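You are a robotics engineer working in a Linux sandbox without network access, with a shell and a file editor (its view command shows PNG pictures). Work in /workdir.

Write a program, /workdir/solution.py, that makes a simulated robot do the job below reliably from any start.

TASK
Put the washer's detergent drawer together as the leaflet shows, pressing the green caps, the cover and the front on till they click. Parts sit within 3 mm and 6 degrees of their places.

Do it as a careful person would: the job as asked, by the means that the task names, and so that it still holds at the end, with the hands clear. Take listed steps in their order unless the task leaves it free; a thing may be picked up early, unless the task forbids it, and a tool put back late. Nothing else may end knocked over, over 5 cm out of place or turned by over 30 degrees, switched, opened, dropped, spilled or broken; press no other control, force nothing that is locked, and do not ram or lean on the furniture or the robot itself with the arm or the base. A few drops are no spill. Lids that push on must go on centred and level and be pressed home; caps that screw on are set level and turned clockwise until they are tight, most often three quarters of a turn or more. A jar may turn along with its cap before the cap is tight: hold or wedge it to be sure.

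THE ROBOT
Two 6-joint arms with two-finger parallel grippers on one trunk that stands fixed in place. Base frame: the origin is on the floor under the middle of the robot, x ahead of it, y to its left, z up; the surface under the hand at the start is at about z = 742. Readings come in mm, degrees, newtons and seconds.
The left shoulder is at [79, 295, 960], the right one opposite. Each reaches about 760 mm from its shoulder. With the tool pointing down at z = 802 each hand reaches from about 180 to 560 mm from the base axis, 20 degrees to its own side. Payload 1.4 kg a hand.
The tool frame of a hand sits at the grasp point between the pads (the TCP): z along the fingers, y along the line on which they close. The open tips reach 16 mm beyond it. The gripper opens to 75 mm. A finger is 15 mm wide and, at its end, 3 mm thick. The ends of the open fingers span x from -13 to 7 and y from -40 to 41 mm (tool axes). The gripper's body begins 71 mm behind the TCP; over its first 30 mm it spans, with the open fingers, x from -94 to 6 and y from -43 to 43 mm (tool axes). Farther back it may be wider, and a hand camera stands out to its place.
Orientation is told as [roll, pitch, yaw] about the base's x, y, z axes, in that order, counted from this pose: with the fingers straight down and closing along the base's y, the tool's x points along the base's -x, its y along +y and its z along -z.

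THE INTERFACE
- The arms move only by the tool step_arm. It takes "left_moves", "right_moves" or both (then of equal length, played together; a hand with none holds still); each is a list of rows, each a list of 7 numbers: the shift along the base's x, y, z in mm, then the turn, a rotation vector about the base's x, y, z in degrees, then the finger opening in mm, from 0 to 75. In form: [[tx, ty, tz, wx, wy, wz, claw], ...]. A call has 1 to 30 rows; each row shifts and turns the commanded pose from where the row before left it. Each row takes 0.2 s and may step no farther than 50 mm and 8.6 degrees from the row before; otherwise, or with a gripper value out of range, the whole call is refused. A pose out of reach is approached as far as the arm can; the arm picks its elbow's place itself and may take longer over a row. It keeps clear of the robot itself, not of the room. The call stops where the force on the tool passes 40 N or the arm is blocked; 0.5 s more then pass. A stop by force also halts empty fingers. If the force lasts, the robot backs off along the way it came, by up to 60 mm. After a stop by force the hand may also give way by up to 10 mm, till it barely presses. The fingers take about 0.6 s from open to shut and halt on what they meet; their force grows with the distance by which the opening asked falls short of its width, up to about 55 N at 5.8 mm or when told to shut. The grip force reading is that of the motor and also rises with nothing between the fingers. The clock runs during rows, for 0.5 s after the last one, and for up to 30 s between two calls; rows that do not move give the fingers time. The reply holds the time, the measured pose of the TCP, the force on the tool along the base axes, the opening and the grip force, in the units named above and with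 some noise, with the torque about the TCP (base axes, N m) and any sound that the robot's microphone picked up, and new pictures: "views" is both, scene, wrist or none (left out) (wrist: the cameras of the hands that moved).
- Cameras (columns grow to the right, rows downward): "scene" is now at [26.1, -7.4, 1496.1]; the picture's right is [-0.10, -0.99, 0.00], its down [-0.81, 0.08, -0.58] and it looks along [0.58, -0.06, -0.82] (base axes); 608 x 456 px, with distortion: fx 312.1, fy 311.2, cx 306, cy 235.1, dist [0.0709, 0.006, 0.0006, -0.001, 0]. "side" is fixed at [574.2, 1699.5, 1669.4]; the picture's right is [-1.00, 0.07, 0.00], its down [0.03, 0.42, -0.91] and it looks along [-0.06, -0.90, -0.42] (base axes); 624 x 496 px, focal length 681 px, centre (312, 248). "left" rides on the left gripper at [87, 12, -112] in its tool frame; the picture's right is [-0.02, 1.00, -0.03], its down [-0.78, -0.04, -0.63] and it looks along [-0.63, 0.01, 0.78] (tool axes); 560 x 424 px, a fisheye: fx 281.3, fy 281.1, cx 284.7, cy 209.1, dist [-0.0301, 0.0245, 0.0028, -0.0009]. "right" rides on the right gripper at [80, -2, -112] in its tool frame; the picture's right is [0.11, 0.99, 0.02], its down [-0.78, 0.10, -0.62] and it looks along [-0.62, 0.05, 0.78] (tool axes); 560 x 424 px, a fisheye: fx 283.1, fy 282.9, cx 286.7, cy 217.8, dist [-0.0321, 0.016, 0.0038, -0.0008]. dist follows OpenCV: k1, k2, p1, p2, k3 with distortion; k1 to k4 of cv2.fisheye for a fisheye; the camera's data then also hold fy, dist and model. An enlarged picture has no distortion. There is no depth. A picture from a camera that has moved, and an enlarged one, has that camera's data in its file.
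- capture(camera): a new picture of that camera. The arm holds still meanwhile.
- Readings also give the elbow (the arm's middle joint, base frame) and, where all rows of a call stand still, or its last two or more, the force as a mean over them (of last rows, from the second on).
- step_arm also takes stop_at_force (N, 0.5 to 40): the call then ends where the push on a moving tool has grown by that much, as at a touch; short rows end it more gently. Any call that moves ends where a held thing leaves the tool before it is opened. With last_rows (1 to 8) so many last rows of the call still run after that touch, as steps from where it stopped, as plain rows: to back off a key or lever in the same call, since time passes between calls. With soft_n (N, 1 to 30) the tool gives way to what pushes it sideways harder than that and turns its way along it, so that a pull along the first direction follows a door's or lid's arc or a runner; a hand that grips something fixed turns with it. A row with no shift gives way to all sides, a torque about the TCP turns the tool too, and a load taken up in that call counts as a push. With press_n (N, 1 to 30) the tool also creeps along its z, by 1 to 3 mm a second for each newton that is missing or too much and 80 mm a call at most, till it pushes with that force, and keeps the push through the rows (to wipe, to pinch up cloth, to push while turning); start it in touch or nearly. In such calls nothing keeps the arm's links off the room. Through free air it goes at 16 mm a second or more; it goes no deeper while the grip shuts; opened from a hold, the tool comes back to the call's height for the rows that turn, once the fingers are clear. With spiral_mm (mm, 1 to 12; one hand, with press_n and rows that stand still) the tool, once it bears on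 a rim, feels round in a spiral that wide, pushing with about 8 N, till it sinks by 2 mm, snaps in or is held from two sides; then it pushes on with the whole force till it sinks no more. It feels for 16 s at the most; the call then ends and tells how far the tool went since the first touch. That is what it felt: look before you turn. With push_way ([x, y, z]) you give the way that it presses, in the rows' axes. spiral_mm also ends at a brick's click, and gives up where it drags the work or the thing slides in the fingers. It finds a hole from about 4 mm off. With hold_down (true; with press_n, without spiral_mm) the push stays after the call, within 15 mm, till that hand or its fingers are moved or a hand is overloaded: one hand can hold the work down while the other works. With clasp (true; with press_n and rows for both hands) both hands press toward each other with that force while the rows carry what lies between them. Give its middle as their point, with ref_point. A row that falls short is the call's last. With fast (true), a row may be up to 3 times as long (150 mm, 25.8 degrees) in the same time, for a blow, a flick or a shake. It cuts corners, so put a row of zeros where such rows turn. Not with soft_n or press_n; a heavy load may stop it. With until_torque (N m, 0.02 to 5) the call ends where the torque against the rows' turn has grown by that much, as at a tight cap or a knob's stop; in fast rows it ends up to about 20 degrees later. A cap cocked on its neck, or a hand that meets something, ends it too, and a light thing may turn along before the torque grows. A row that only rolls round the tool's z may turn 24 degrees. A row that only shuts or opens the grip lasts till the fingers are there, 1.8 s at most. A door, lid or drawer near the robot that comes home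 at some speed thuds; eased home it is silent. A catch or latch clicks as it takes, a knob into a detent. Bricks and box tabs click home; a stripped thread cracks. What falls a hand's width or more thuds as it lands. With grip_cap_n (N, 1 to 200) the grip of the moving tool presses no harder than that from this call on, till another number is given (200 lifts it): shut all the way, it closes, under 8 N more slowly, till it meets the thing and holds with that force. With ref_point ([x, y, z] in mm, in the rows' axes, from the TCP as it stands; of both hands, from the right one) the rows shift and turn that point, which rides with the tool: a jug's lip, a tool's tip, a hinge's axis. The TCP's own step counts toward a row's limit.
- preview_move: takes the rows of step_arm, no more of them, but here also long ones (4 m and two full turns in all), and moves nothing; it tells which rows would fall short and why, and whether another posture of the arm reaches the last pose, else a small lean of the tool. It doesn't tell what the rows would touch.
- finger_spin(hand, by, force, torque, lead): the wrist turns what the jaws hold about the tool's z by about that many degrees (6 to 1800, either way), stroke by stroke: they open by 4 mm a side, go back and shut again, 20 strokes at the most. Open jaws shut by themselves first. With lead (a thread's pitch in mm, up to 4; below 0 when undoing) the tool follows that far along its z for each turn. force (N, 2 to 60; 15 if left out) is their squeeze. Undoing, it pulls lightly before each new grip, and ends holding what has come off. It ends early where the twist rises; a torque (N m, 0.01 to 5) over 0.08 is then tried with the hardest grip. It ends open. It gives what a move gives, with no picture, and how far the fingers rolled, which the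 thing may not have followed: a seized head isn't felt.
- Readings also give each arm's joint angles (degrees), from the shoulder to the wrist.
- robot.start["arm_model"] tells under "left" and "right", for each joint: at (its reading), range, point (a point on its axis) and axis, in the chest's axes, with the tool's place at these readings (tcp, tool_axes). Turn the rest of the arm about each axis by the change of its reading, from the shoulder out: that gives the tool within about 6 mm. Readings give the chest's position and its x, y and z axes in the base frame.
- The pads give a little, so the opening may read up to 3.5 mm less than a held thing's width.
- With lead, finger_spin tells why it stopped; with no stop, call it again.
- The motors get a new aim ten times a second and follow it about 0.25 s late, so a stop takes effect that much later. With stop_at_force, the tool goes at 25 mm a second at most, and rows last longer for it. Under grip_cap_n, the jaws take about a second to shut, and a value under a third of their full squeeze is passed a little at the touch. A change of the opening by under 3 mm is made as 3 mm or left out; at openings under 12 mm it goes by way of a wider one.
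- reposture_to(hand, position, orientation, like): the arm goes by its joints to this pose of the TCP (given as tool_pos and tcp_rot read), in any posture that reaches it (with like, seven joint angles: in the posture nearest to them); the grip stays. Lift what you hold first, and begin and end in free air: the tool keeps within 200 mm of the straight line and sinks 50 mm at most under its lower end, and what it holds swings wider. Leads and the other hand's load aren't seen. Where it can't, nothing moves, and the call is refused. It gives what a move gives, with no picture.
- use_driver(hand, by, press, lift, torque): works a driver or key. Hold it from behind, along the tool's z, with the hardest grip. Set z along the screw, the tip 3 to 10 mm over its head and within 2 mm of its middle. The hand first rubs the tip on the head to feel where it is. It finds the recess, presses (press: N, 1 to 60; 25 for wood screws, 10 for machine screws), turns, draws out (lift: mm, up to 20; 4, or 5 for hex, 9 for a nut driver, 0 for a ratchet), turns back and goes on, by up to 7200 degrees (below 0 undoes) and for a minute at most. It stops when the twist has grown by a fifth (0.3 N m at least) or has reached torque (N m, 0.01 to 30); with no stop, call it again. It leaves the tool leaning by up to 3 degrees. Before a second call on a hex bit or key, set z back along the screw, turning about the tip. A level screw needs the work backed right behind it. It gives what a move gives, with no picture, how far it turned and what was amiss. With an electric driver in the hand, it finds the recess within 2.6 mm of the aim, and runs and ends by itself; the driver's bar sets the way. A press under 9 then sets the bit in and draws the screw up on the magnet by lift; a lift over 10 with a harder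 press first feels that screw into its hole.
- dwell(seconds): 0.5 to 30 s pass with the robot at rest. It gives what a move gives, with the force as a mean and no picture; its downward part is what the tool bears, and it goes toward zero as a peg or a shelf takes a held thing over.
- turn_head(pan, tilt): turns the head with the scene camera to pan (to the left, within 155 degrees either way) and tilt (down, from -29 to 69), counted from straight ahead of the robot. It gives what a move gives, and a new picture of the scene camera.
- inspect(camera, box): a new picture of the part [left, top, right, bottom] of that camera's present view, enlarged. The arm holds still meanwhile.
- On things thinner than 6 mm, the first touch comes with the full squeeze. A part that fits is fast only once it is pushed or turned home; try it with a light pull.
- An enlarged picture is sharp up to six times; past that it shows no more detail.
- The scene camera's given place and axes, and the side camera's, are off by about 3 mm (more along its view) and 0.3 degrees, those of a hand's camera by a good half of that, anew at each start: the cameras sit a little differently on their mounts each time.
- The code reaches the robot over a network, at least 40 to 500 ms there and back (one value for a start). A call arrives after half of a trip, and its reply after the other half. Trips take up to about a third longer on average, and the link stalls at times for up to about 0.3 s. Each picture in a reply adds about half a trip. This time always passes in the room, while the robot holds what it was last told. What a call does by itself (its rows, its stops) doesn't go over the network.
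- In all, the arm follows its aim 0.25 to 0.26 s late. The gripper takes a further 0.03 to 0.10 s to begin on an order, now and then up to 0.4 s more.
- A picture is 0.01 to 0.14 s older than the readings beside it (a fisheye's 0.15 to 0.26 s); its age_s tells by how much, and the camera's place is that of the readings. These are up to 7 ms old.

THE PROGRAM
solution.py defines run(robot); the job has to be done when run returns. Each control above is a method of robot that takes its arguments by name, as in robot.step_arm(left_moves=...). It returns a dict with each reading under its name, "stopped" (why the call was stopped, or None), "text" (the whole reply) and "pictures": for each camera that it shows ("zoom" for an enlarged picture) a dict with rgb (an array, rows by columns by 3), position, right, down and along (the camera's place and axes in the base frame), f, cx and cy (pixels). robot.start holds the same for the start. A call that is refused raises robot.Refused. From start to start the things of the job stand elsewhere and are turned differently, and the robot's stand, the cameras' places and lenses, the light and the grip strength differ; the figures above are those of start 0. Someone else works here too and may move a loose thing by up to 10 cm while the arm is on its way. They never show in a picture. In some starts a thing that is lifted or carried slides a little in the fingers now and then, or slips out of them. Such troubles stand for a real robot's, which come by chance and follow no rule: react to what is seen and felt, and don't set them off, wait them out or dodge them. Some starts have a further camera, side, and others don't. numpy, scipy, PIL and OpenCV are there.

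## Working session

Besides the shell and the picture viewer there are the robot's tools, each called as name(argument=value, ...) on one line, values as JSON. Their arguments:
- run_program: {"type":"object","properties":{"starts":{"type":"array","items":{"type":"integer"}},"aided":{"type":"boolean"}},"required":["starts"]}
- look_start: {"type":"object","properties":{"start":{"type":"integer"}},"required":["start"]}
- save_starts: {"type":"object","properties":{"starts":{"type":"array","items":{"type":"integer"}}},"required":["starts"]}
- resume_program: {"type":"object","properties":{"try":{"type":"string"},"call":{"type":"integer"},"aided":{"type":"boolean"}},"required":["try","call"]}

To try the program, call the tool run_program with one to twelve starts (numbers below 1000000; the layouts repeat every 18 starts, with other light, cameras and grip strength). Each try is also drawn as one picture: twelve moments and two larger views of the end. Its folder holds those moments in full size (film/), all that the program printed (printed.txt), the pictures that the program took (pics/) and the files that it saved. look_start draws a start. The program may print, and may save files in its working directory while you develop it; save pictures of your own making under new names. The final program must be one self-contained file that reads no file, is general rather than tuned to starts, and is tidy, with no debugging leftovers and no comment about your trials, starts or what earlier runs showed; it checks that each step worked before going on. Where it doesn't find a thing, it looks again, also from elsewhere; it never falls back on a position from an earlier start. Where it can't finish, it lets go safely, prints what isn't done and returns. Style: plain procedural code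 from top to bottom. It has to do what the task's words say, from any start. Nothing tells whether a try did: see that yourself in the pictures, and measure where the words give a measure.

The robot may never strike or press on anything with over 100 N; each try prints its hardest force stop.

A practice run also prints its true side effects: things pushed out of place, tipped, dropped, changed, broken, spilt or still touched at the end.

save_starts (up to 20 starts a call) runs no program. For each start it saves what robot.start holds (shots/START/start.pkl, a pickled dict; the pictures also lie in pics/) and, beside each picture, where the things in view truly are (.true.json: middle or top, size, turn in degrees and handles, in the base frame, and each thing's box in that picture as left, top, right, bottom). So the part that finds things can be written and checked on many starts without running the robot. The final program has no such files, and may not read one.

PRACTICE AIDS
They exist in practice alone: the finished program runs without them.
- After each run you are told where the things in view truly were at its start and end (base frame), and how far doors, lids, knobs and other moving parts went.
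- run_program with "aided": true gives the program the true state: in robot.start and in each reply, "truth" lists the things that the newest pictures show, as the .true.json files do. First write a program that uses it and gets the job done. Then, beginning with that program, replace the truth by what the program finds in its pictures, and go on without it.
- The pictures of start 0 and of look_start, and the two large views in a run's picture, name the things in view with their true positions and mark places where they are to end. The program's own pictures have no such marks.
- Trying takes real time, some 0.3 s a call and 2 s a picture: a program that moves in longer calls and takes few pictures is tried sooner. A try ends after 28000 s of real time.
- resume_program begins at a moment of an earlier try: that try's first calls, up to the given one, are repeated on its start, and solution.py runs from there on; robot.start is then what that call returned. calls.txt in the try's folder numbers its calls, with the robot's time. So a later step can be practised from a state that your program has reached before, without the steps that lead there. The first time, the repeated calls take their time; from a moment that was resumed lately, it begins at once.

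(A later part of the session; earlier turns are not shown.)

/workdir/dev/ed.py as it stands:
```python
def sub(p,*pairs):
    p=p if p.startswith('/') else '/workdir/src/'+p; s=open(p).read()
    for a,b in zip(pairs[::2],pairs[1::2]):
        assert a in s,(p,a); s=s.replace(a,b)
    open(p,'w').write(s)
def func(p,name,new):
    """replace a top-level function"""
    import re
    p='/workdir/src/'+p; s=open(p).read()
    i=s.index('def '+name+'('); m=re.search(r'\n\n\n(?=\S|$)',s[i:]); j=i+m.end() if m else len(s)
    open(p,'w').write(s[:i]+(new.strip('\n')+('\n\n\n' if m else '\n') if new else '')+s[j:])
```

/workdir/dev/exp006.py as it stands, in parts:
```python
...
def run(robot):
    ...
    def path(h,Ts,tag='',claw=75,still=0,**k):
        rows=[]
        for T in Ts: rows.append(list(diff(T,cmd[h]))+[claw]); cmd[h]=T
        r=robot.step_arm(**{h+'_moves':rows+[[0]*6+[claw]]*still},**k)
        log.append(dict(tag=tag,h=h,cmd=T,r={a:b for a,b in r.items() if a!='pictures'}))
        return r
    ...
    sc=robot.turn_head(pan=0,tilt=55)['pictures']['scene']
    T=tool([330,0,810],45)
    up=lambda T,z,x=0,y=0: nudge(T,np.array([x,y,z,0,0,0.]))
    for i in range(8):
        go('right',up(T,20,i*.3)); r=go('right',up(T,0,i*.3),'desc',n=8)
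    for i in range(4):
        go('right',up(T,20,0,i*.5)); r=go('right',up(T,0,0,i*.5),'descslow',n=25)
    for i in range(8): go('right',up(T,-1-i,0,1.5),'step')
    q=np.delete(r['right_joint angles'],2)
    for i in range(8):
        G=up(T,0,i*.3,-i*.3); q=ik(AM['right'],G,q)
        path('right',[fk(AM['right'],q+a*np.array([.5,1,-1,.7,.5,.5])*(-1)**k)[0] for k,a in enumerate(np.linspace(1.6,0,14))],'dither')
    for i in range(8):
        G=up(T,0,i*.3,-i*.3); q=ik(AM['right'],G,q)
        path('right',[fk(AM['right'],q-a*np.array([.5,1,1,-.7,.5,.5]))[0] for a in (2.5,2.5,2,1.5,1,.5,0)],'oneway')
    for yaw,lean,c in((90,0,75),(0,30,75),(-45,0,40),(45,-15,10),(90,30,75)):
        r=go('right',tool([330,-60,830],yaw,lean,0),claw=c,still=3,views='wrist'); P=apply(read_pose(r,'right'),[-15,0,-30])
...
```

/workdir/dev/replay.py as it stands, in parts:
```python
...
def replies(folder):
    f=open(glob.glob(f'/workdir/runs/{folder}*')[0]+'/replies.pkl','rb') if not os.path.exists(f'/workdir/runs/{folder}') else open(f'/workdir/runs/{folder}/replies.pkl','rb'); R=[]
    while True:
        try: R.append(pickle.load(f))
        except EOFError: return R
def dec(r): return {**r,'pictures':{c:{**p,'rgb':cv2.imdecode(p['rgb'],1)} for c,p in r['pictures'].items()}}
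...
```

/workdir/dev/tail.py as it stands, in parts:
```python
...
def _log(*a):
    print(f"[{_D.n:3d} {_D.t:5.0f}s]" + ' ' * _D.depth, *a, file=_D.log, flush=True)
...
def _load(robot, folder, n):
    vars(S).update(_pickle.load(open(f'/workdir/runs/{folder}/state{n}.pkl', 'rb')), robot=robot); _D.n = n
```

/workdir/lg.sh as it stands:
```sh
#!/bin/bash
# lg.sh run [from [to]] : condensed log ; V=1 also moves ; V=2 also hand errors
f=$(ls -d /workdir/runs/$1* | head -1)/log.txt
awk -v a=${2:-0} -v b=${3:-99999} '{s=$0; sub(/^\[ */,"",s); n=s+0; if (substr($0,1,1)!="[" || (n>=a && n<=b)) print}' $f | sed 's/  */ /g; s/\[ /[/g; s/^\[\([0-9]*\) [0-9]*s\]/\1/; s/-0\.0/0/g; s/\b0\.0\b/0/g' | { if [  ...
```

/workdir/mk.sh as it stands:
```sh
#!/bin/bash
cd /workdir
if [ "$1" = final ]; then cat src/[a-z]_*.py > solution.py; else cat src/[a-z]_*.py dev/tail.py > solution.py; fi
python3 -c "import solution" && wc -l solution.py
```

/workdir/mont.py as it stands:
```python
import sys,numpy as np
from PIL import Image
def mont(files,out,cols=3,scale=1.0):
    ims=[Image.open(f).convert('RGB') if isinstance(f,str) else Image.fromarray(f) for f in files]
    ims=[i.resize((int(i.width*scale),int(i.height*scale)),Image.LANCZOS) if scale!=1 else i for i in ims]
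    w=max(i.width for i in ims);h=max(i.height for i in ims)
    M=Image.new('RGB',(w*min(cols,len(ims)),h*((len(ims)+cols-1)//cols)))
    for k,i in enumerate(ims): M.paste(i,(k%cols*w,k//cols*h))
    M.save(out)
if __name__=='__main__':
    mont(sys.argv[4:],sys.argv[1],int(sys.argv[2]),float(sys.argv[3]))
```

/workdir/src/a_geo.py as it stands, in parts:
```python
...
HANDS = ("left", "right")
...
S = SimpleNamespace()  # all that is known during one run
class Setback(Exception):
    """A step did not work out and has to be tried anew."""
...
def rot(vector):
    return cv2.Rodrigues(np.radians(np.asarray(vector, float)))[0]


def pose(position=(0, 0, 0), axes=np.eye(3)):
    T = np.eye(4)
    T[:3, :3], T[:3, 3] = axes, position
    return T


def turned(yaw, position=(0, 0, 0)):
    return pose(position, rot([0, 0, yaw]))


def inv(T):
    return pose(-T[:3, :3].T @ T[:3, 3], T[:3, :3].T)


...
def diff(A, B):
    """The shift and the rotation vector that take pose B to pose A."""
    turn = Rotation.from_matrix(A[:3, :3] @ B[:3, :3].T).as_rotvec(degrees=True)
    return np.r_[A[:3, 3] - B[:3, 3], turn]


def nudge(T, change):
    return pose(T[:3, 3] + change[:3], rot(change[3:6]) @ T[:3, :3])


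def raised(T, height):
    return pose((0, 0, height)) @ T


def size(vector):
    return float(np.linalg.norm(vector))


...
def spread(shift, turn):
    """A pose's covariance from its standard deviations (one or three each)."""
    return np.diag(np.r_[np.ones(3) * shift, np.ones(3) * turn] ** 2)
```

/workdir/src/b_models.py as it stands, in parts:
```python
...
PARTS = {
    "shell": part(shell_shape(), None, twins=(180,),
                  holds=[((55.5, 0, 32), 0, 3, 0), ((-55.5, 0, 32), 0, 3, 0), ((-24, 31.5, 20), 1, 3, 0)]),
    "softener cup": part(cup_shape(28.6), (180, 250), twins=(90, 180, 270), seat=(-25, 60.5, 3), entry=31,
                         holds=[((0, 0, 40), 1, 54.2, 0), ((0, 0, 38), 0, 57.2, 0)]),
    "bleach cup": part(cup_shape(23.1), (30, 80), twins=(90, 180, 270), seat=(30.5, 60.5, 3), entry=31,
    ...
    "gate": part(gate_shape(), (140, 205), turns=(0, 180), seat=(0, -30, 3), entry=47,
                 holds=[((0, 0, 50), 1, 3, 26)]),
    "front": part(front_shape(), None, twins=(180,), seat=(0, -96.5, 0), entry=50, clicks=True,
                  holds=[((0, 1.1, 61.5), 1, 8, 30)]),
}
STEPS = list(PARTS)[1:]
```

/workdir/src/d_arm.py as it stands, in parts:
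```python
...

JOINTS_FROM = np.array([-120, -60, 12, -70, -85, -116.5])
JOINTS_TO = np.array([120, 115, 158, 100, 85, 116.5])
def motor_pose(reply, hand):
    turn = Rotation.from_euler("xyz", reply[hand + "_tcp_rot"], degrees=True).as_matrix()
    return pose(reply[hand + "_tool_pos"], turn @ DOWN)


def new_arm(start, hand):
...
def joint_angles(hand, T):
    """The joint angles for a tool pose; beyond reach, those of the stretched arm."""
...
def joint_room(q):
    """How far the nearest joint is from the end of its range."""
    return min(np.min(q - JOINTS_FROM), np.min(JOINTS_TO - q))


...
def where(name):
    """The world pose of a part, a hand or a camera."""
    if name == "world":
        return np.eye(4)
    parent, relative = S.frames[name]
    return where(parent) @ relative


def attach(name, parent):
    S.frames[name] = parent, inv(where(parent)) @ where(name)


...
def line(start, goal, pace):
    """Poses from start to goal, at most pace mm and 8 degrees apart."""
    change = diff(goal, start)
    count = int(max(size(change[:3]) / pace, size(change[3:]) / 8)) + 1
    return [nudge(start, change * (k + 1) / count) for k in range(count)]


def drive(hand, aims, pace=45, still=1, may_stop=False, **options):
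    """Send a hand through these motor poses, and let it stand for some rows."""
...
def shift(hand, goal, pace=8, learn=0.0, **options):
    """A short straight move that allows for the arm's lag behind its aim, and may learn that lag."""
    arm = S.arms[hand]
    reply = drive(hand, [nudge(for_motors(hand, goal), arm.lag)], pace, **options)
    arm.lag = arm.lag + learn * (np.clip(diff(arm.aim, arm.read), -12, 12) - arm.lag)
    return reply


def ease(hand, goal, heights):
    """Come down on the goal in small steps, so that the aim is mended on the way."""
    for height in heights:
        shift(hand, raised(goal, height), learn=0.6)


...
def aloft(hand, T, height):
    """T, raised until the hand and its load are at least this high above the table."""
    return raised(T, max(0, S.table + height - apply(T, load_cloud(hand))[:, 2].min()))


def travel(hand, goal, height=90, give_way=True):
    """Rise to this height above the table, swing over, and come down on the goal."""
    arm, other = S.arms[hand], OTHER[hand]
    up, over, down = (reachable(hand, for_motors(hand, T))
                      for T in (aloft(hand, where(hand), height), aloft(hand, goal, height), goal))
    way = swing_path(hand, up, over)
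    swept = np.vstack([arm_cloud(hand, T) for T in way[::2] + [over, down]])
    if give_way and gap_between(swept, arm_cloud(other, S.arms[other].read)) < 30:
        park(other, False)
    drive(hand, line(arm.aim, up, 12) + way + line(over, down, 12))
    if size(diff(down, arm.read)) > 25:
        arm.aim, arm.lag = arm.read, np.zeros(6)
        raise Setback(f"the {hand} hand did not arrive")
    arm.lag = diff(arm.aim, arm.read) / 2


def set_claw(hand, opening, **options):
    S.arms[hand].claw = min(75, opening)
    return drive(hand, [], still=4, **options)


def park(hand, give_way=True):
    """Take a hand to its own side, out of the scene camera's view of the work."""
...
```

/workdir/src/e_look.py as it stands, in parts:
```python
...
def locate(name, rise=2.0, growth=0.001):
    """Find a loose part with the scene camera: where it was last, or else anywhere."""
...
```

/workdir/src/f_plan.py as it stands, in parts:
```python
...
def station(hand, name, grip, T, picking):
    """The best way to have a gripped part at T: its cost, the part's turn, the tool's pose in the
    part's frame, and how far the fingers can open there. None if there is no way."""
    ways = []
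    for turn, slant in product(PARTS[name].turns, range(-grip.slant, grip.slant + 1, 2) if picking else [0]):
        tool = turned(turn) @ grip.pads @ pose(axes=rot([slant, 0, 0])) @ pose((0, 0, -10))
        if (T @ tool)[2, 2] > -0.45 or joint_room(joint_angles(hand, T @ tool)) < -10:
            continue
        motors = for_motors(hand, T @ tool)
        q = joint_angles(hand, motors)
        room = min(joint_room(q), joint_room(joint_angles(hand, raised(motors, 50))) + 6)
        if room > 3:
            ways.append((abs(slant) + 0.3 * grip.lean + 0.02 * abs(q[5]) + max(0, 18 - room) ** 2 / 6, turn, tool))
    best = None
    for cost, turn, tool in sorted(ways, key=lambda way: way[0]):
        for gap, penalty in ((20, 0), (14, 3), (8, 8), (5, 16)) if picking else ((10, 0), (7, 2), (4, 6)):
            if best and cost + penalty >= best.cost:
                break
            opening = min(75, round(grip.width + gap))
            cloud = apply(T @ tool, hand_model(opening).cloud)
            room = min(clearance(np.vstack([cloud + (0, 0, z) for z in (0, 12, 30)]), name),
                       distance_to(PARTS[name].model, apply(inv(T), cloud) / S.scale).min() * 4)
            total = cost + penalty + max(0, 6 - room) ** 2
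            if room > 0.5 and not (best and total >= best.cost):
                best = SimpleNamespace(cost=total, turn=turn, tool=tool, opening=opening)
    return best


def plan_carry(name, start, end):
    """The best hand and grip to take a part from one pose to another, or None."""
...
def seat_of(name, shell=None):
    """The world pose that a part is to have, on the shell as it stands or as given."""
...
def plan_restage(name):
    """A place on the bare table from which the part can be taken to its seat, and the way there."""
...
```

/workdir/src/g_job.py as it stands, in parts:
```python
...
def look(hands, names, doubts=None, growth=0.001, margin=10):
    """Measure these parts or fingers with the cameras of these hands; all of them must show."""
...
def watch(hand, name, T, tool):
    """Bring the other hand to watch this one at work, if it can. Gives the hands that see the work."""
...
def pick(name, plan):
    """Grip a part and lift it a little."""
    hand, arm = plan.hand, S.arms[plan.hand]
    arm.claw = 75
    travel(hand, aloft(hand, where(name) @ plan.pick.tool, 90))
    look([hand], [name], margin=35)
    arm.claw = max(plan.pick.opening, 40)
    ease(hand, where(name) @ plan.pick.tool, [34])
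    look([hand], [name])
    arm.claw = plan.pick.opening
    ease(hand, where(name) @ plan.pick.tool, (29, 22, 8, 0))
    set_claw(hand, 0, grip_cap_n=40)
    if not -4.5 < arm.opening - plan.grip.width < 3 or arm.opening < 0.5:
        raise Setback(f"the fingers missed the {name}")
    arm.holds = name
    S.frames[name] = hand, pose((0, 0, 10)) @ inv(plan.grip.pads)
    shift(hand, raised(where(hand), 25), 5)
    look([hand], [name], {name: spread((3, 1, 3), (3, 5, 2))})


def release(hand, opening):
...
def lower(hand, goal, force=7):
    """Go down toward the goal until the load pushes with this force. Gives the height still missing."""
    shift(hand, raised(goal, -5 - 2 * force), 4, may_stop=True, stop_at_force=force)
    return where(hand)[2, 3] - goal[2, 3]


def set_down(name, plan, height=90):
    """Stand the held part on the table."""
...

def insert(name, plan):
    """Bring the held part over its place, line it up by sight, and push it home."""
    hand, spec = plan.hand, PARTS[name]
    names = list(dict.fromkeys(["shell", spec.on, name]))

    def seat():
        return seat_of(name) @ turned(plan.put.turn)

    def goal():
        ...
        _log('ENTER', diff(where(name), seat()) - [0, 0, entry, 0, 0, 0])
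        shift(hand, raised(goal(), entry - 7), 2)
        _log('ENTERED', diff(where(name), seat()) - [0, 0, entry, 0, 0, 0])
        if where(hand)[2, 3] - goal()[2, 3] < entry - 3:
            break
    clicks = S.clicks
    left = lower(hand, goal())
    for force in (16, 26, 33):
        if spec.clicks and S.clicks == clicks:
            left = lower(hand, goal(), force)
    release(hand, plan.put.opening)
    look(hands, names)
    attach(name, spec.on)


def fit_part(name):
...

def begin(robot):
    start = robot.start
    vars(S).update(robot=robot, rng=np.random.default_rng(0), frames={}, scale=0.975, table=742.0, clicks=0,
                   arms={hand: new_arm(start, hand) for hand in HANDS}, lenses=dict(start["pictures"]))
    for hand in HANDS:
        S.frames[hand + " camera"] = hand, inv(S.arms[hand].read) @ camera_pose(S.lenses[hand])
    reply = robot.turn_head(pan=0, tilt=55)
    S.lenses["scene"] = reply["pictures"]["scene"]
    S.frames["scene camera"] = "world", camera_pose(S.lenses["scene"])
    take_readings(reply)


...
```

```bash
cd /workdir && python3 - <<'E'
import sys; sys.path.insert(0,'dev')
from ed import *
sub('g_job.py',"        if spec.clicks and S.clicks == clicks:","        if S.clicks == clicks if spec.clicks else left > 2.5:")
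E
cat > dev/resume.py <<'E'
def resume(robot):
    _load(robot,'011_start1',256)
    for name in STEPS[5:]: fit_part(name)
    for hand in HANDS: park(hand)
E
./mk.sh; V=1 ./lg.sh 011 278 283; python3 mont.py /tmp/m1.png 1 0.8 runs/011_start1/o246* runs/011_start1/o277*
```

```text
1352 solution.py
278 . l 2 [1.5 -0.3 -5.8] at [394.3 -28.1 833.4] F [0.4 -0.8 0] o 13.6 35.1 
279 . l 2 [0.6 0.6 -2.5] at [394.7 -28.0 832.8] F [1.3 -0.5 0] o 13.6 34.4 
280 . l 2 [0.4 0.6 -3.9] at [395.3 -28.3 830.0] F [0.1 0.1 1.1] o 13.6 34.8 
280 ENTER [0.2 -1.1 3.8 0.1 -0.2 0.2]
281 . l 7 [0.1 0.8 -10.1] at [395.8 -27.7 821.1] F [1.8 -1.0 1.1] o 13.6 35.4 
281 ENTERED [0.6 -0.7 -5.1 0 -0.1 0]
282 . l 10 [0.2 0.1 -33.1] at [395.9 -27.2 818.7] F [1.4 -1.0 0.2] o 13.6 34.7 {'stop_at_force': 7} !! stopped in row 2 (left hand)
282 lower -> 13.34379871638987
282 > release left 25
283 . l 4 [0 0 0] at [395.3 -27.3 819.2] F [0.7 -0.6 -0.4] o 24.6 0 {'grip_cap_n': 200} 
 File "solution.py", line 1346, in run
 resume(robot)
 ~~~~~~^^^^^^^
 File "<string>", line 3, in resume
 File "solution.py", line 1301, in g
 try: r = f(*a, **k)
 ~^^^^^^^^^
 File "solution.py", line 1230, in fit_part
 insert(name, plan)
 ~~~~~~^^^^^^^^^^^^
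 File "solution.py", line 1301, in g
 try: r = f(*a, **k)
 ~^^^^^^^^^
 File "solution.py", line 1217, in insert
 look(hands, names)
 ~~~~^^^^^^^^^^^^^^
 File "solution.py", line 1093, in look
 raise Setback(f"the {name} is not where it was expected")
<run_path>.Setback: the sieve is not where it was expected
```

View /tmp/m1.png

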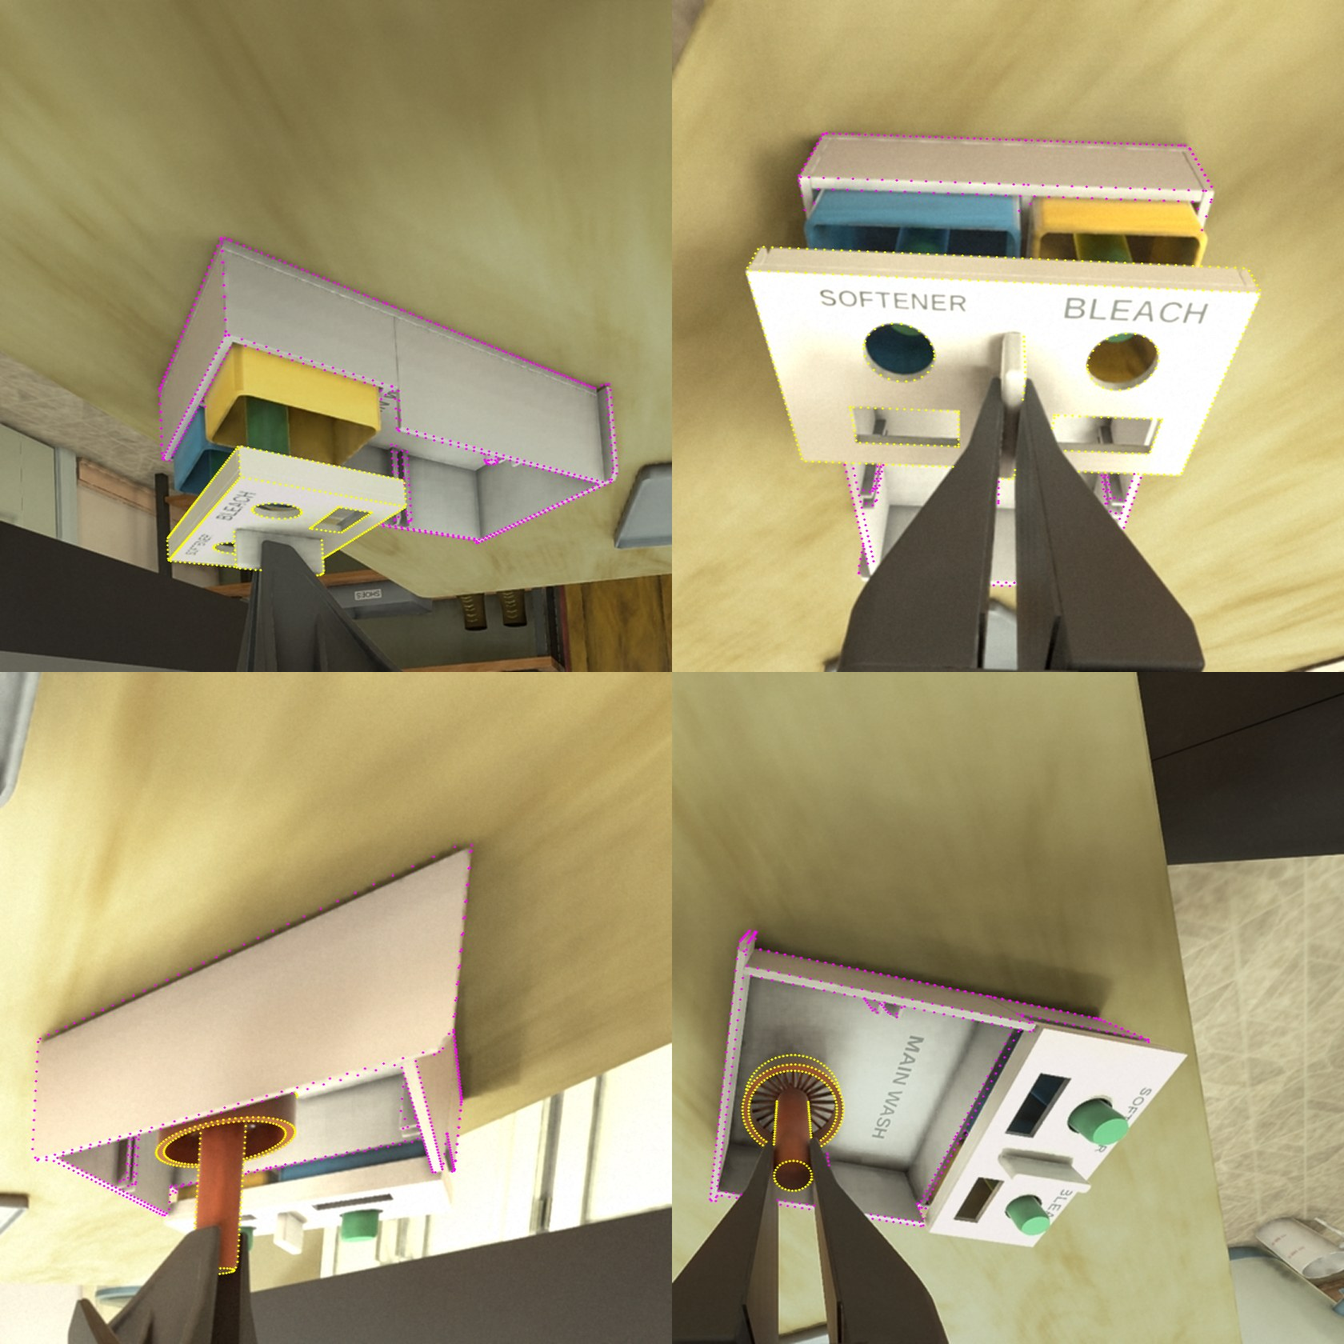

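resume_program(try="011_start1", call=256)

```text
start 1: the program ran to its end; ended at 657 s after 47 calls; force stops 0; side effects: the hand isn't clear of disp sieve; picture: runs/012_start1/film.png
truly, at the start (base frame, mm): detergent drawer shell middle [543.0, -11.0, 766.0], turned 74.0 degrees; softener cup middle [536.0, 239.0, 768.0], turned 80.0 degrees; bleach cup middle [536.0, 327.0, 768.0], turned 63.0 degrees; liquid gate middle [604.0, -218.0, 776.0], turned 87.0 degrees; powder sieve middle [453.0, 220.0, 775.0], turned 11.0 degrees; siphon cap middle [450.0, 331.0, 773.0], turned -39.0 degrees; siphon cap middle [486.0, 290.0, 773.0], turned -72.0 degrees; cup cover middle [547.0, -208.0, 759.0], turned 96.0 degrees; drawer front middle [653.0, -220.0, 778.0], turned -93.0 degrees; green t-shirt middle [573.0, 569.0, 777.0], its own corners (two of the hem, then the upper outer ends) [[493.0, 569.0, 745.0], [567.0, 591.0, 743.0], [596.0, 472.0, 742.0], [509.0, 638.0, 744.0]], the middle of its top edge [669.0, 522.0, 743.0], 17% lying open; grey panel tray middle [586.0, -217.0, 749.0], turned -93.0 degrees; grey cup tray middle [514.0, 278.0, 750.0], turned -95.0 degrees
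truly, at the end (base frame, mm): detergent drawer shell middle [351.0, 4.0, 766.0], turned 47.0 degrees; softener cup middle [289.0, 27.0, 768.0], turned 47.0 degrees; bleach cup middle [327.0, 68.0, 768.0], turned 47.0 degrees; liquid gate middle [604.0, -218.0, 776.0], turned 87.0 degrees; powder sieve middle [395.0, -36.0, 775.0], turned 86.0 degrees; siphon cap middle [320.0, 75.0, 780.0], turned -72.0 degrees; siphon cap middle [282.0, 34.0, 780.0], turned -147.0 degrees; cup cover middle [310.0, 41.0, 806.0], turned 47.0 degrees; drawer front middle [653.0, -220.0, 778.0], turned -93.0 degrees; grey panel tray middle [586.0, -217.0, 749.0], turned -93.0 degrees; detergent drawer leaflet middle [830.0, 17.0, 869.0], turned -88.0 degrees; grey cup tray middle [514.0, 278.0, 750.0], turned -95.0 degrees
t call last):
  File "solution.py", line 1346, in run
    resume(robot)
    ~~~~~~^^^^^^^
  File "<string>", line 3, in resume
  File "solution.py", line 1301, in g
    try: r = f(*a, **k)
             ~^^^^^^^^^
  File "solution.py", line 1229, in fit_part
    pick(name, plan)
    ~~~~^^^^^^^^^^^^
  File "solution.py", line 1301, in g
    try: r = f(*a, **k)
             ~^^^^^^^^^
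  File "solution.py", line 1140, in pick
    travel(hand, aloft(hand, where(name) @ plan.pick.tool, 90))
    ~~~~~~^^^^^^^^^^^^^^^^^^^^^^^^^^^^^^^^^^^^^^^^^^^^^^^^^^^^^
  File "solution.py", line 687, in travel
    raise Setback(f"the {hand} hand did not arrive")
<run_path>.Setback: the right hand did not arrive

calls 303 cpu 10s wall 308s
```

```bash
cd /workdir; ./lg.sh 012 | grep -v '^[0-9]* \(shell\|>\|softener\|bleach\|plan_w\)' | grep '^[0-9]' | tail -150
```

```text
256 PLAN left cost 3 lean 0 w 15 pick 0/35 put 3/25 end [394.4 -38.7 748.9 0.2 0.1 44.8]
258 REG ['left'] {'sieve': 0.89} (0.2s)
258 sieve [451.2 221.9 748.4 0.2 0.2 0.1] moved [1.3 -0.8 -0.1 0 0.2 0.1]
260 REG ['left'] {'sieve': 0.88} (0.2s)
260 sieve [451.2 221.7 748.5 0.3 0.3 0.3] moved [0 -0.2 0.1 0 0.1 0.2]
267 REG ['left'] {'sieve': 0.87} (0.1s)
267 sieve [448.5 222.0 764.4 0 -1.1 164.5] moved [0.2 0 0 0 -0.2 0.6]
274 REG ['right', 'left'] {'shell': 0.75, 'sieve': 0.71} (1.5s)
274 sieve [400.6 -35.0 817.2 -0.1 1.1 -120.0] moved [-0.4 0 0.6 0.3 0.1 0] VS SEAT [5.7 -3.0 68.1 -0.1 1.2 -166.2]
277 REG ['right', 'left'] {'shell': 0.79, 'sieve': 0.81} (1.2s)
277 sieve [394.3 -35.4 781.8 -0.6 1.1 -118.6] moved [0 -0.1 -0.2 -0.3 -0.3 0] VS SEAT [1.0 1.8 32.8 -0.5 1.1 -164.7]
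280 ENTER [0.4 -1.9 2.6 -0.3 -0.2 -0.1]
281 ENTERED [1.0 -2.6 -0.3 -0.4 -0.2 -0.2]
284 REG ['right', 'left'] {'shell': 0.79, 'sieve': 0.81} (1.2s)
284 sieve [391.9 -37.9 776.0 -0.7 0 -119.2] moved [0 0 -0.1 0 -0.1 0] VS SEAT [-2.8 1.8 27.0 -0.5 0.1 -165.3]
287 ENTER [-0.3 -0.3 2.8 -0.1 0 0.1]
288 ENTERED [1.8 -0.8 -1.2 -0.5 -0.5 0.2]
291 REG ['right', 'left'] {'shell': 0.79, 'sieve': 0.79} (1.1s)
291 sieve [394.5 -35.3 779.0 -0.2 -0.1 -118.8] moved [0 0 0.1 0 0.1 0.1] VS SEAT [0.9 1.9 30.1 -0.1 -0.1 -164.9]
294 ENTER [0.1 1.1 3.3 0 0.2 0]
295 ENTERED [-0.1 -0.7 -7.5 0 0.2 -0.1]
296 . l 10 [0.2 0 -33.1] at [397.3 -24.7 814.8] F [-0.6 0.8 -0.1] o 13.6 35.7 {'stop_at_force': 7} !! stopped in row 3 (left hand)
296 lower -> 9.39091360808709
297 . l 13 [0.8 0.7 -47.0] at [396.6 -23.4 806.1] F [-0.1 0.3 0.4] o 13.6 35.5 {'stop_at_force': 16} !! stopped in row 13 (left hand)
297 lower -> 1.0213393489871123
301 REG ['right', 'left'] {'shell': 0.77, 'sieve': 0.73} (1.1s)
301 sieve [393.4 -36.7 749.9 -0.2 -0.8 -118.7] moved [0.5 0.7 -0.1 0.2 -0.3 0.2] VS SEAT [0.1 0.2 0.8 -0.1 -0.6 -164.7]
301 PLAN right cost 8 lean 0 w 3 pick 8/23 put 0/13 end [372.1 -16.1 749.1 0.1 0.2 46.0]
303 . r 16 [55.6 -42.6 -17.8] at [584.0 -196.9 881.7] F [-1.8 0.3 -0.8] o 75.0 0.1 !! right hand out of reach, approached as far as the arm can: row 7 (row 7: the arm can't take that pose from this posture; short by 6.0 mm and 3.0 degrees)
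303 SETBACK pick the right hand did not arrive
303 Traceback (most recent call last):
303 END cpu 10s wall 308s
```

```bash
cd /workdir; ./lg.sh 012 | grep plan_w; ./lg.sh 011 | grep plan_w; cd dev; python3 - <<'E'
from replay import *
R=replies('012'); st=dec(replies('009')[0][2]); S.arms={h:new_arm(st,h) for h in HANDS}
for i in (-3,-2,-1):
    r=R[i][2]
    if 't' in r: print(i,np.delete(r['right_joint angles'],2),joint_angles('right',motor_pose(r,'right')))
T=motor_pose(R[-2][2],'right')
for row in R[-1][1]['right_moves']:
    T=nudge(T,np.array(row)); print(joint_angles('right',T))
print(R[0][2]['text'][:300])
E
cd ..; python3 mont.py /tmp/m1.png 1 0.7 runs/012_start1/o274*; sed -n '248,256p' runs/012_start1/calls.txt;  sed -n '248,256p' runs/011_start1/calls.txt
```

```text
270 plan_watch (array([495.1, -113.5, 879.3]), array([10.7, 38.9, 69.0, 58.7, -50.7, -72.9])) (0.4s)
174 plan_watch (array([474.5, -89.2, 932.6]), array([14.0, 44.3, 46.9, 90.0, -52.0, -91.6])) (0.8s)
210 plan_watch (array([362.2, -90.4, 984.2]), array([23.4, 15.1, 75.3, 82.6, -39.5, -79.1])) (0.7s)
239 plan_watch (array([434.6, 163.6, 913.0]), array([-4.9, 24.1, 83.7, 65.8, 51.7, 82.0])) (0.3s)
270 plan_watch (array([495.1, -113.5, 879.3]), array([10.7, 38.9, 69.0, 58.7, -50.7, -72.9])) (0.4s)
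-2 [ 5.2 60.5 36.7 74.2 74.0 45.0] [  5.2  60.5  23.0  88.0 -15.9  44.9]
-1 [ 4.0 70.2 18.8 83.8 81.8 74.5] [ 4.1 69.7  6.1 96.9 -8.2 74.5]
[  5.0  61.6  20.9  89.1 -14.8  49.1]
[  4.9  62.6  19.1  90.1 -13.8  53.0]
[  4.8  63.8  16.9  91.3 -12.7  57.0]
[  4.6  64.8  15.1  92.3 -11.7  60.7]
[  4.5  66.1  12.6  93.7 -10.7  64.4]
[ 4.2 69.0  7.1 96.5 -8.9 71.3]
[  4.0  72.7   0.0 100.2  -7.2  77.5]
[  3.8  72.8   0.0 100.3  -5.7  83.1]
[  3.6  72.9   0.0 100.3  -4.4  88.0]
[  3.4  73.0   0.0 100.3  -3.4  92.0]
[  3.3  73.1   0.0 100.3  -2.5  95.2]
[  3.3  73.2   0.0 100.3  -1.9  97.4]
[  3.2  73.2   0.0 100.3  -1.5  98.8]
[  3.2  73.2   0.0 100.3  -1.4  99.3]
[  3.2  73.2   0.0 100.3  -1.4  99.3]
[  3.2  73.2   0.0 100.3  -1.4  99.3]
1.89 times; it has an f, cx and cy of its own
248 538.4 s step_arm
249 539.7 s step_arm
250 541.9 s step_arm
251 543.9 s step_arm
252 547.0 s step_arm
253 548.9 s step_arm
254 551.3 s step_arm
255 551.7 s inspect
256 552.4 s inspect
248 538.3 s step_arm
249 539.7 s step_arm
250 541.9 s step_arm
251 544.0 s step_arm
252 546.8 s step_arm
253 548.7 s step_arm
254 551.1 s step_arm
255 551.5 s inspect
256 552.2 s inspect
```

View /tmp/m1.png

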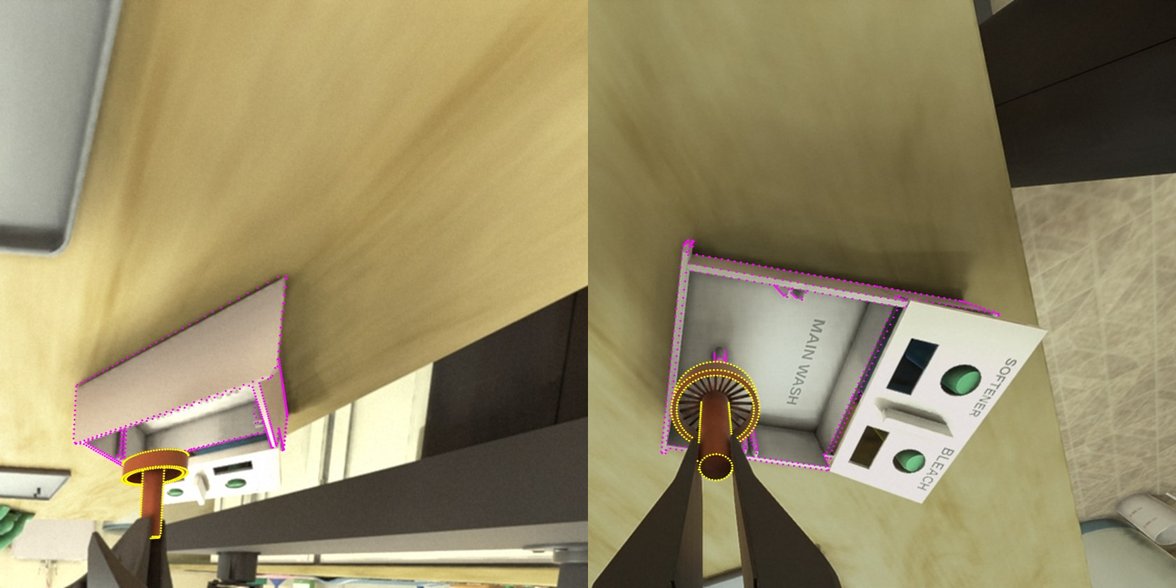

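```bash
cd /workdir && python3 - <<'E'
import sys; sys.path.insert(0,'dev')
from ed import *
sub('d_arm.py','[-120, -60, 12, -70','[-120, -60, 20, -70',
'''    return min(np.min(q - JOINTS_FROM), np.min(JOINTS_TO - q))''','''    return min(np.min((q - JOINTS_FROM) * [1, 1, 1.4, 1, 1, 1]), np.min(JOINTS_TO - q))''',
'arm.lag = arm.lag + learn * (','arm.lag = arm.lag + np.asarray(learn) * (')
s=open('src/g_job.py').read()
old=s[s.index("def insert("):s.index("def begin(")]
sub('g_job.py',old,'''def thread(hand, mouth):
    """Ease the held part into the mouth of its seat. If it lands on the rim, slide it in."""
    for height in (8, 5, 2.5, 1.5, 1):
        ease(hand, mouth, [height])
        if height < 3 and size(diff(where(hand), mouth)[:2]) < 0.9:
            break
    _log('ENTER', diff(where(hand), mouth))
    for k in range(9):
        aside = rot([0, 0, 144 * k]) @ (1.2 * (k > 3), 0, -6.5)
        shift(hand, pose(aside) @ mouth, 2, learn=(0.8, 0.8, 0, 0.5, 0.5, 0.5))
        _log('ENTERED', diff(where(hand), mouth))
        if diff(where(hand), mouth)[2] < -3.5:
            return True
    return False


def insert(name, plan):
    """Bring the held part over its place, line it up by sight, and push it home."""
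    hand, spec = plan.hand, PARTS[name]
    names = list(dict.fromkeys(["shell", spec.on, name]))

    def seat():
        return seat_of(name) @ turned(plan.put.turn)

    def goal():
        return seat() @ inv(S.frames[name][1])

    entry = spec.entry * S.scale
    travel(hand, aloft(hand, goal(), 80))
    hands = watch(hand, name, raised(seat(), entry), goal())
    look(hands, names, margin=20)
    for _ in range(4):
        ease(hand, goal(), [entry + 13])
        look(hands, names)
        if thread(hand, raised(goal(), entry)):
            break
        S.arms[hand].lag = np.zeros(6)
    else:
        raise Setback(f"the {name} does not go in")
    clicks = S.clicks
    left = lower(hand, goal())
    for force in (16, 26, 33):
        if S.clicks == clicks if spec.clicks else left > 2.5:
            left = lower(hand, goal(), force)
    release(hand, plan.put.opening)
    look(hands, names, {name: spread((1, 1, 4), 1)})
    attach(name, spec.on)


def fit_part(name):
    plan = plan_carry(name, where(name), seat_of(name))
    if not plan:
        locate(name)
        plan = plan_restage(name)
        pick(name, plan)
        set_down(name, plan)
        plan = plan_carry(name, where(name), seat_of(name))
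    pick(name, plan)
    insert(name, plan)


''')
E
cat > dev/resume.py <<'E'
def resume(robot):
    _load(robot,'011_start1',256)
    for name in STEPS[6:]: fit_part(name)
    for hand in HANDS: park(hand)
E
./mk.sh
```

```text
1367 solution.py
```

resume_program(try="011_start1", call=256)

```text
start 1: the program ran to its end; ended at 578 s after 13 calls; force stops 0; side effects: disp gate is still touched; picture: runs/013_start1/film.png
truly, at the start (base frame, mm): detergent drawer shell middle [543.0, -11.0, 766.0], turned 74.0 degrees; softener cup middle [536.0, 239.0, 768.0], turned 80.0 degrees; bleach cup middle [536.0, 327.0, 768.0], turned 63.0 degrees; liquid gate middle [604.0, -218.0, 776.0], turned 87.0 degrees; powder sieve middle [453.0, 220.0, 775.0], turned 11.0 degrees; siphon cap middle [450.0, 331.0, 773.0], turned -39.0 degrees; siphon cap middle [486.0, 290.0, 773.0], turned -72.0 degrees; cup cover middle [547.0, -208.0, 759.0], turned 96.0 degrees; drawer front middle [653.0, -220.0, 778.0], turned -93.0 degrees; green t-shirt middle [573.0, 569.0, 777.0], its own corners (two of the hem, then the upper outer ends) [[493.0, 569.0, 745.0], [567.0, 591.0, 743.0], [596.0, 472.0, 742.0], [509.0, 638.0, 744.0]], the middle of its top edge [669.0, 522.0, 743.0], 17% lying open; grey panel tray middle [586.0, -217.0, 749.0], turned -93.0 degrees; grey cup tray middle [514.0, 278.0, 750.0], turned -95.0 degrees
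truly, at the end (base frame, mm): detergent drawer shell middle [352.0, 3.0, 766.0], turned 47.0 degrees; softener cup middle [291.0, 26.0, 768.0], turned 47.0 degrees; bleach cup middle [328.0, 66.0, 768.0], turned 47.0 degrees; liquid gate middle [581.0, -211.0, 849.0], turned 105.0 degrees; powder sieve middle [453.0, 220.0, 775.0], turned 11.0 degrees; siphon cap middle [321.0, 73.0, 780.0], turned -72.0 degrees; cup cover middle [311.0, 40.0, 806.0], turned 47.0 degrees; drawer front middle [656.0, -219.0, 778.0], turned -93.0 degrees; grey panel tray middle [588.0, -217.0, 749.0], turned -93.0 degrees; grey cup tray middle [514.0, 278.0, 750.0], turned -95.0 degrees; detergent drawer leaflet middle [830.0, 17.0, 869.0], turned -88.0 degrees; green t-shirt middle [573.0, 569.0, 777.0], its own corners (two of the hem, then the upper outer ends) [[493.0, 569.0, 745.0], [567.0, 591.0, 743.0], [596.0, 472.0, 742.0], [509.0, 638.0, 744.0]], the middle of its top edge [669.0, 522.0, 743.0], 17% lying open
Traceback (most recent call last):
  File "solution.py", line 1361, in run
    resume(robot)
    ~~~~~~^^^^^^^
  File "<string>", line 3, in resume
  File "solution.py", line 1316, in g
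    try: r = f(*a, **k)
             ~^^^^^^^^^
  File "solution.py", line 1245, in fit_part
    insert(name, plan)
    ~~~~~~^^^^^^^^^^^^
  File "solution.py", line 1316, in g
    try: r = f(*a, **k)
             ~^^^^^^^^^
  File "solution.py", line 1215, in insert
    travel(hand, aloft(hand, goal(), 80))
    ~~~~~~^^^^^^^^^^^^^^^^^^^^^^^^^^^^^^^
  File "solution.py", line 687, in travel
    raise Setback(f"the {hand} hand did not arrive")
<run_path>.Setback: the right hand did not arrive

calls 269 cpu 2s wall 26s
```

```bash
cd /workdir; ./lg.sh 013 | grep -v '^[0-9]* \(shell\|>\|softener\|bleach\|plan_w\)' | grep '^[0-9]' | tail -150
```

```text
256 PLAN right cost 10 lean 0 w 3 pick 10/23 put 0/13 end [373.4 -17.5 749.0 0.2 0.1 44.8]
258 REG ['right'] {'gate': 0.81} (0.2s)
258 gate [601.9 -214.6 744.9 0.3 -0.2 86.6] moved [0.8 -0.1 0.2 0 0.3 -0.2]
260 REG ['right'] {'gate': 0.83} (0.1s)
260 gate [601.3 -214.8 744.9 0.2 -0.1 86.6] moved [-0.6 -0.3 0 0 0 0.1]
267 REG ['right'] {'gate': 0.87} (0.1s)
267 gate [609.0 -214.7 773.6 -7.5 -0.2 86.3] moved [-0.5 -0.5 5.4 0.4 -0.3 0.1]
268 . r 30 [-194.0 179.8 70.4] at [613.2 -221.5 911.7] F [-0.8 -0.5 -0.9] o 2.1 33.6 !! right hand out of reach, approached as far as the arm can: row 7 (row 7: joint 4 at its end (1 is at the shoulder); short by 13.0 mm and 0 degrees)
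269 SETBACK insert the right hand did not arrive
269 Traceback (most recent call last):
269 END cpu 2s wall 26s
```

```bash
cd /workdir; V=2 ./lg.sh 013 | grep '^[0-9]'; cd dev; python3 - <<'E'
from replay import *
R=replies('013'); st=dec(replies('009')[0][2]); S.arms={h:new_arm(st,h) for h in HANDS}
for i in range(1,len(R)):
    r=R[i][2]
    if 't' in r: print(i+256,np.delete(r['right_joint angles'],2),joint_angles('right',motor_pose(r,'right')),r['right_tcp_rot'])
print(np.array(R[-2][1]['right_moves'])[:12])
E
cd ..; python3 mont.py /tmp/m1.png 2 0.7 runs/013_start1/o26*
```

```text
256 > fit_part gate
256 PLAN right cost 10 lean 0 w 3 pick 10/23 put 0/13 end [373.4 -17.5 749.0 0.2 0.1 44.8]
256 > pick gate
257 . r 19 [301.5 -277.5 -1.3] at [609.8 -219.8 870.3] F [-3.9 0.3 0.2] o 75.0 0 
258 REG ['right'] {'gate': 0.81} (0.2s)
258 right moved [-4.9 3.3 -6.5 0.1 0.4 0.6] err [-8.0 3.5 -8.4 -1.2 2.4 2.2]
258 gate [601.9 -214.6 744.9 0.3 -0.2 86.6] moved [0.8 -0.1 0.2 0 0.3 -0.2]
259 . r 3 [2.0 -0.2 -15.0] at [608.4 -221.6 848.2] F [4.6 1.3 0.2] o 40.0 0 
260 REG ['right'] {'gate': 0.83} (0.1s)
260 right moved [1.6 1.0 0.7 0.1 -0.2 0] err [-6.4 4.2 -7.3 -1.1 2.2 2.2]
260 gate [601.3 -214.8 744.9 0.2 -0.1 86.6] moved [-0.6 -0.3 0 0 0 0.1]
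261 . r 2 [-2.2 1.4 -6.9] at [606.1 -221.8 842.0] F [9.2 0.2 0.8] o 23.0 0.1 
262 . r 3 [0 2.1 -8.0] at [607.6 -219.8 833.8] F [3.6 -0.1 -0.4] o 23.0 0.1 
263 . r 3 [-0.9 1.1 -14.4] at [607.7 -218.2 822.4] F [3.9 0.1 -0.6] o 23.0 0 
264 . r 3 [-0.9 0.1 -8.5] at [605.5 -217.7 813.5] F [1.2 -0.7 -0.3] o 23.0 0 
265 . r 4 [0 0 0] at [604.0 -217.8 816.2] F [3.5 0.5 1.0] o 2.2 35.2 {'grip_cap_n': 40} 
266 . r 8 [-1.7 -0.3 30.1] at [606.7 -217.8 845.3] F [-2.0 0.1 0.1] o 2.1 34.1 
267 REG ['right'] {'gate': 0.87} (0.1s)
267 right moved [0 0 0 0 0 0] err [-6.0 3.6 -7.1 -1.2 2.2 2.1]
267 gate [609.0 -214.7 773.6 -7.5 -0.2 86.3] moved [-0.5 -0.5 5.4 0.4 -0.3 0.1]
267 > insert gate
268 . r 30 [-194.0 179.8 70.4] at [613.2 -221.5 911.7] F [-0.8 -0.5 -0.9] o 2.1 33.6 !! right hand out of reach, approached as far as the arm can: row 7 (row 7: joint 4 at its end (1 is at the shoulder); short by 13.0 mm and 0 degrees)
269 . r 7 [-31.2 15.1 -11.4] at [579.1 -211.6 894.7] F [6.5 -0.5 0.3] o 2.1 33.9 
269 SETBACK insert the right hand did not arrive
269 Traceback (most recent call last):
269 END cpu 2s wall 26s
257 [ 3.7 64.9 31.0 75.2 89.4 99.9] [ 3.6 65.0 17.2 88.9 -0.6 99.9] [8.7, 2.1, -96.0]
259 [  3.4  63.4  39.0  68.9  89.3 100.0] [ 3.4 63.6 25.0 82.8 -0.7 99.9] [8.4, 2.2, -96.3]
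261 [ 3.6 61.4 44.3 65.0 89.8 99.8] [ 3.6 61.4 30.5 78.8 -0.1 99.7] [9.1, 1.7, -96.0]
262 [ 3.9 61.3 46.4 62.4 90.1 99.7] [ 3.9 61.3 32.8 76.1  0.2 99.7] [9.8, 1.5, -95.7]
263 [ 4.0 61.5 48.7 59.8 90.1 99.7] [ 4.0 61.5 35.1 73.4  0.1 99.8] [10.0, 1.6, -95.6]
264 [ 4.1 61.5 50.7 57.9 90.1 99.6] [ 4.1 61.5 37.0 71.6  0.0 99.5] [9.8, 1.6, -95.3]
265 [ 4.1 61.2 50.6 58.6 89.9 99.8] [ 4.0 61.3 36.8 72.4 -0.1 99.8] [9.4, 1.7, -95.6]
266 [ 4.0 60.6 45.2 64.2 89.9 99.8] [ 4.0 60.5 31.7 77.7 -0.1 99.8] [9.9, 1.8, -95.6]
268 [  3.4  67.6  16.5  84.4  89.3 100.4] [  3.4  66.4   5.4  96.8  -0.7 100.4] [11.2, 2.7, -96.6]
269 [ 4.1 57.8 39.1 74.3 87.2 81.5] [ 4.0 57.8 25.5 87.9 -2.8 81.5] [9.2, 1.4, -77.1]
[[  1.1  -1.2  11.2   0.2  -0.1  -0.2   0.0]
 [  1.1  -1.2  11.2   0.2  -0.1  -0.2   0.0]
 [  1.1  -1.2  11.2   0.2  -0.1  -0.2   0.0]
 [  1.1  -1.2  11.2   0.2  -0.1  -0.2   0.0]
 [  1.1  -1.2  11.2   0.2  -0.1  -0.2   0.0]
 [  1.1  -1.2  11.2   0.2  -0.1  -0.2   0.0]
 [  1.1  -1.2  11.2   0.2  -0.1  -0.2   0.0]
 [ -1.5   2.8  -0.1  -0.2   0.1   1.0   0.0]
 [ -4.5   8.2  -0.2  -0.5   0.2   3.1   0.0]
 [ -7.7  12.9  -0.3  -0.7   0.3   5.0   0.0]
 [-10.9  16.7  -0.5  -1.0   0.4   6.9   0.0]
 [ -7.1   9.6  -0.3  -0.6   0.2   4.2   0.0]]
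```

View /tmp/m1.png

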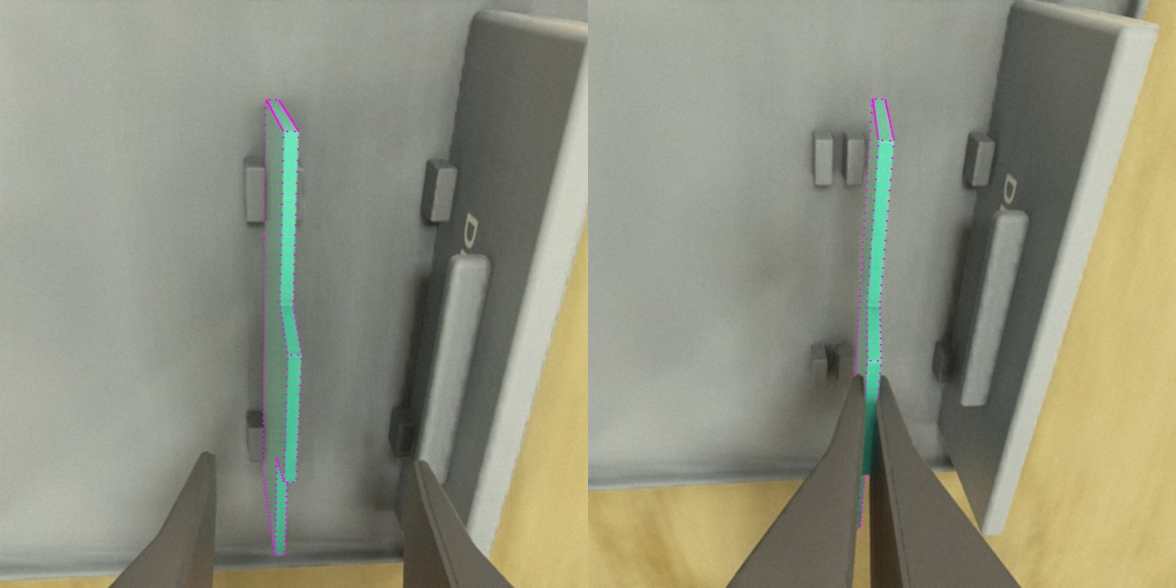

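```bash
cd /workdir && python3 - <<'E'
import sys; sys.path.insert(0,'dev')
from ed import *
sub('d_arm.py','''    drive(hand, line(arm.aim, up, 12) + way + line(over, down, 12))
    if size(diff(down, arm.read)) > 25:
        arm.aim, arm.lag = arm.read, np.zeros(6)
        raise Setback(f"the {hand} hand did not arrive")
    arm.lag = diff(arm.aim, arm.read) / 2
''','''    drive(hand, line(arm.aim, up, 12) + way + line(over, down, 12))
    arm.lag = np.clip(diff(arm.aim, arm.read), -4, 4) / 2
    arm.aim = nudge(arm.read, 2 * arm.lag)
    if size(diff(down, arm.read)) > 25:
        raise Setback(f"the {hand} hand did not arrive")
''')
sub('f_plan.py','** 2 / 6, turn, tool))','** 2 / 6, turn, slant, tool))','for cost, turn, tool in sorted','for cost, turn, slant, tool in sorted','turn=turn, tool=tool,','turn=turn, slant=slant, tool=tool,')
sub('g_job.py','''    set_claw(hand, 0, grip_cap_n=40)
''','''    if abs(plan.pick.slant) > 4:  # Draw it out of its holder with a light pinch, so as not to lever the tray.
        set_claw(hand, 0, grip_cap_n=9)
        shift(hand, raised(where(hand), 20), 4)
    set_claw(hand, 0, grip_cap_n=45)
''','(29, 22, 8, 0)','(29, 22, 10, 3, 0)')
sub('b_models.py','((0, 0, 50), 1, 3, 26)','((0, 0, 47), 1, 3, 26)','(0, 1.1, 61.5)','(0, 1.1, 60.5)')
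E
./mk.sh
```

```text
1370 solution.py
```

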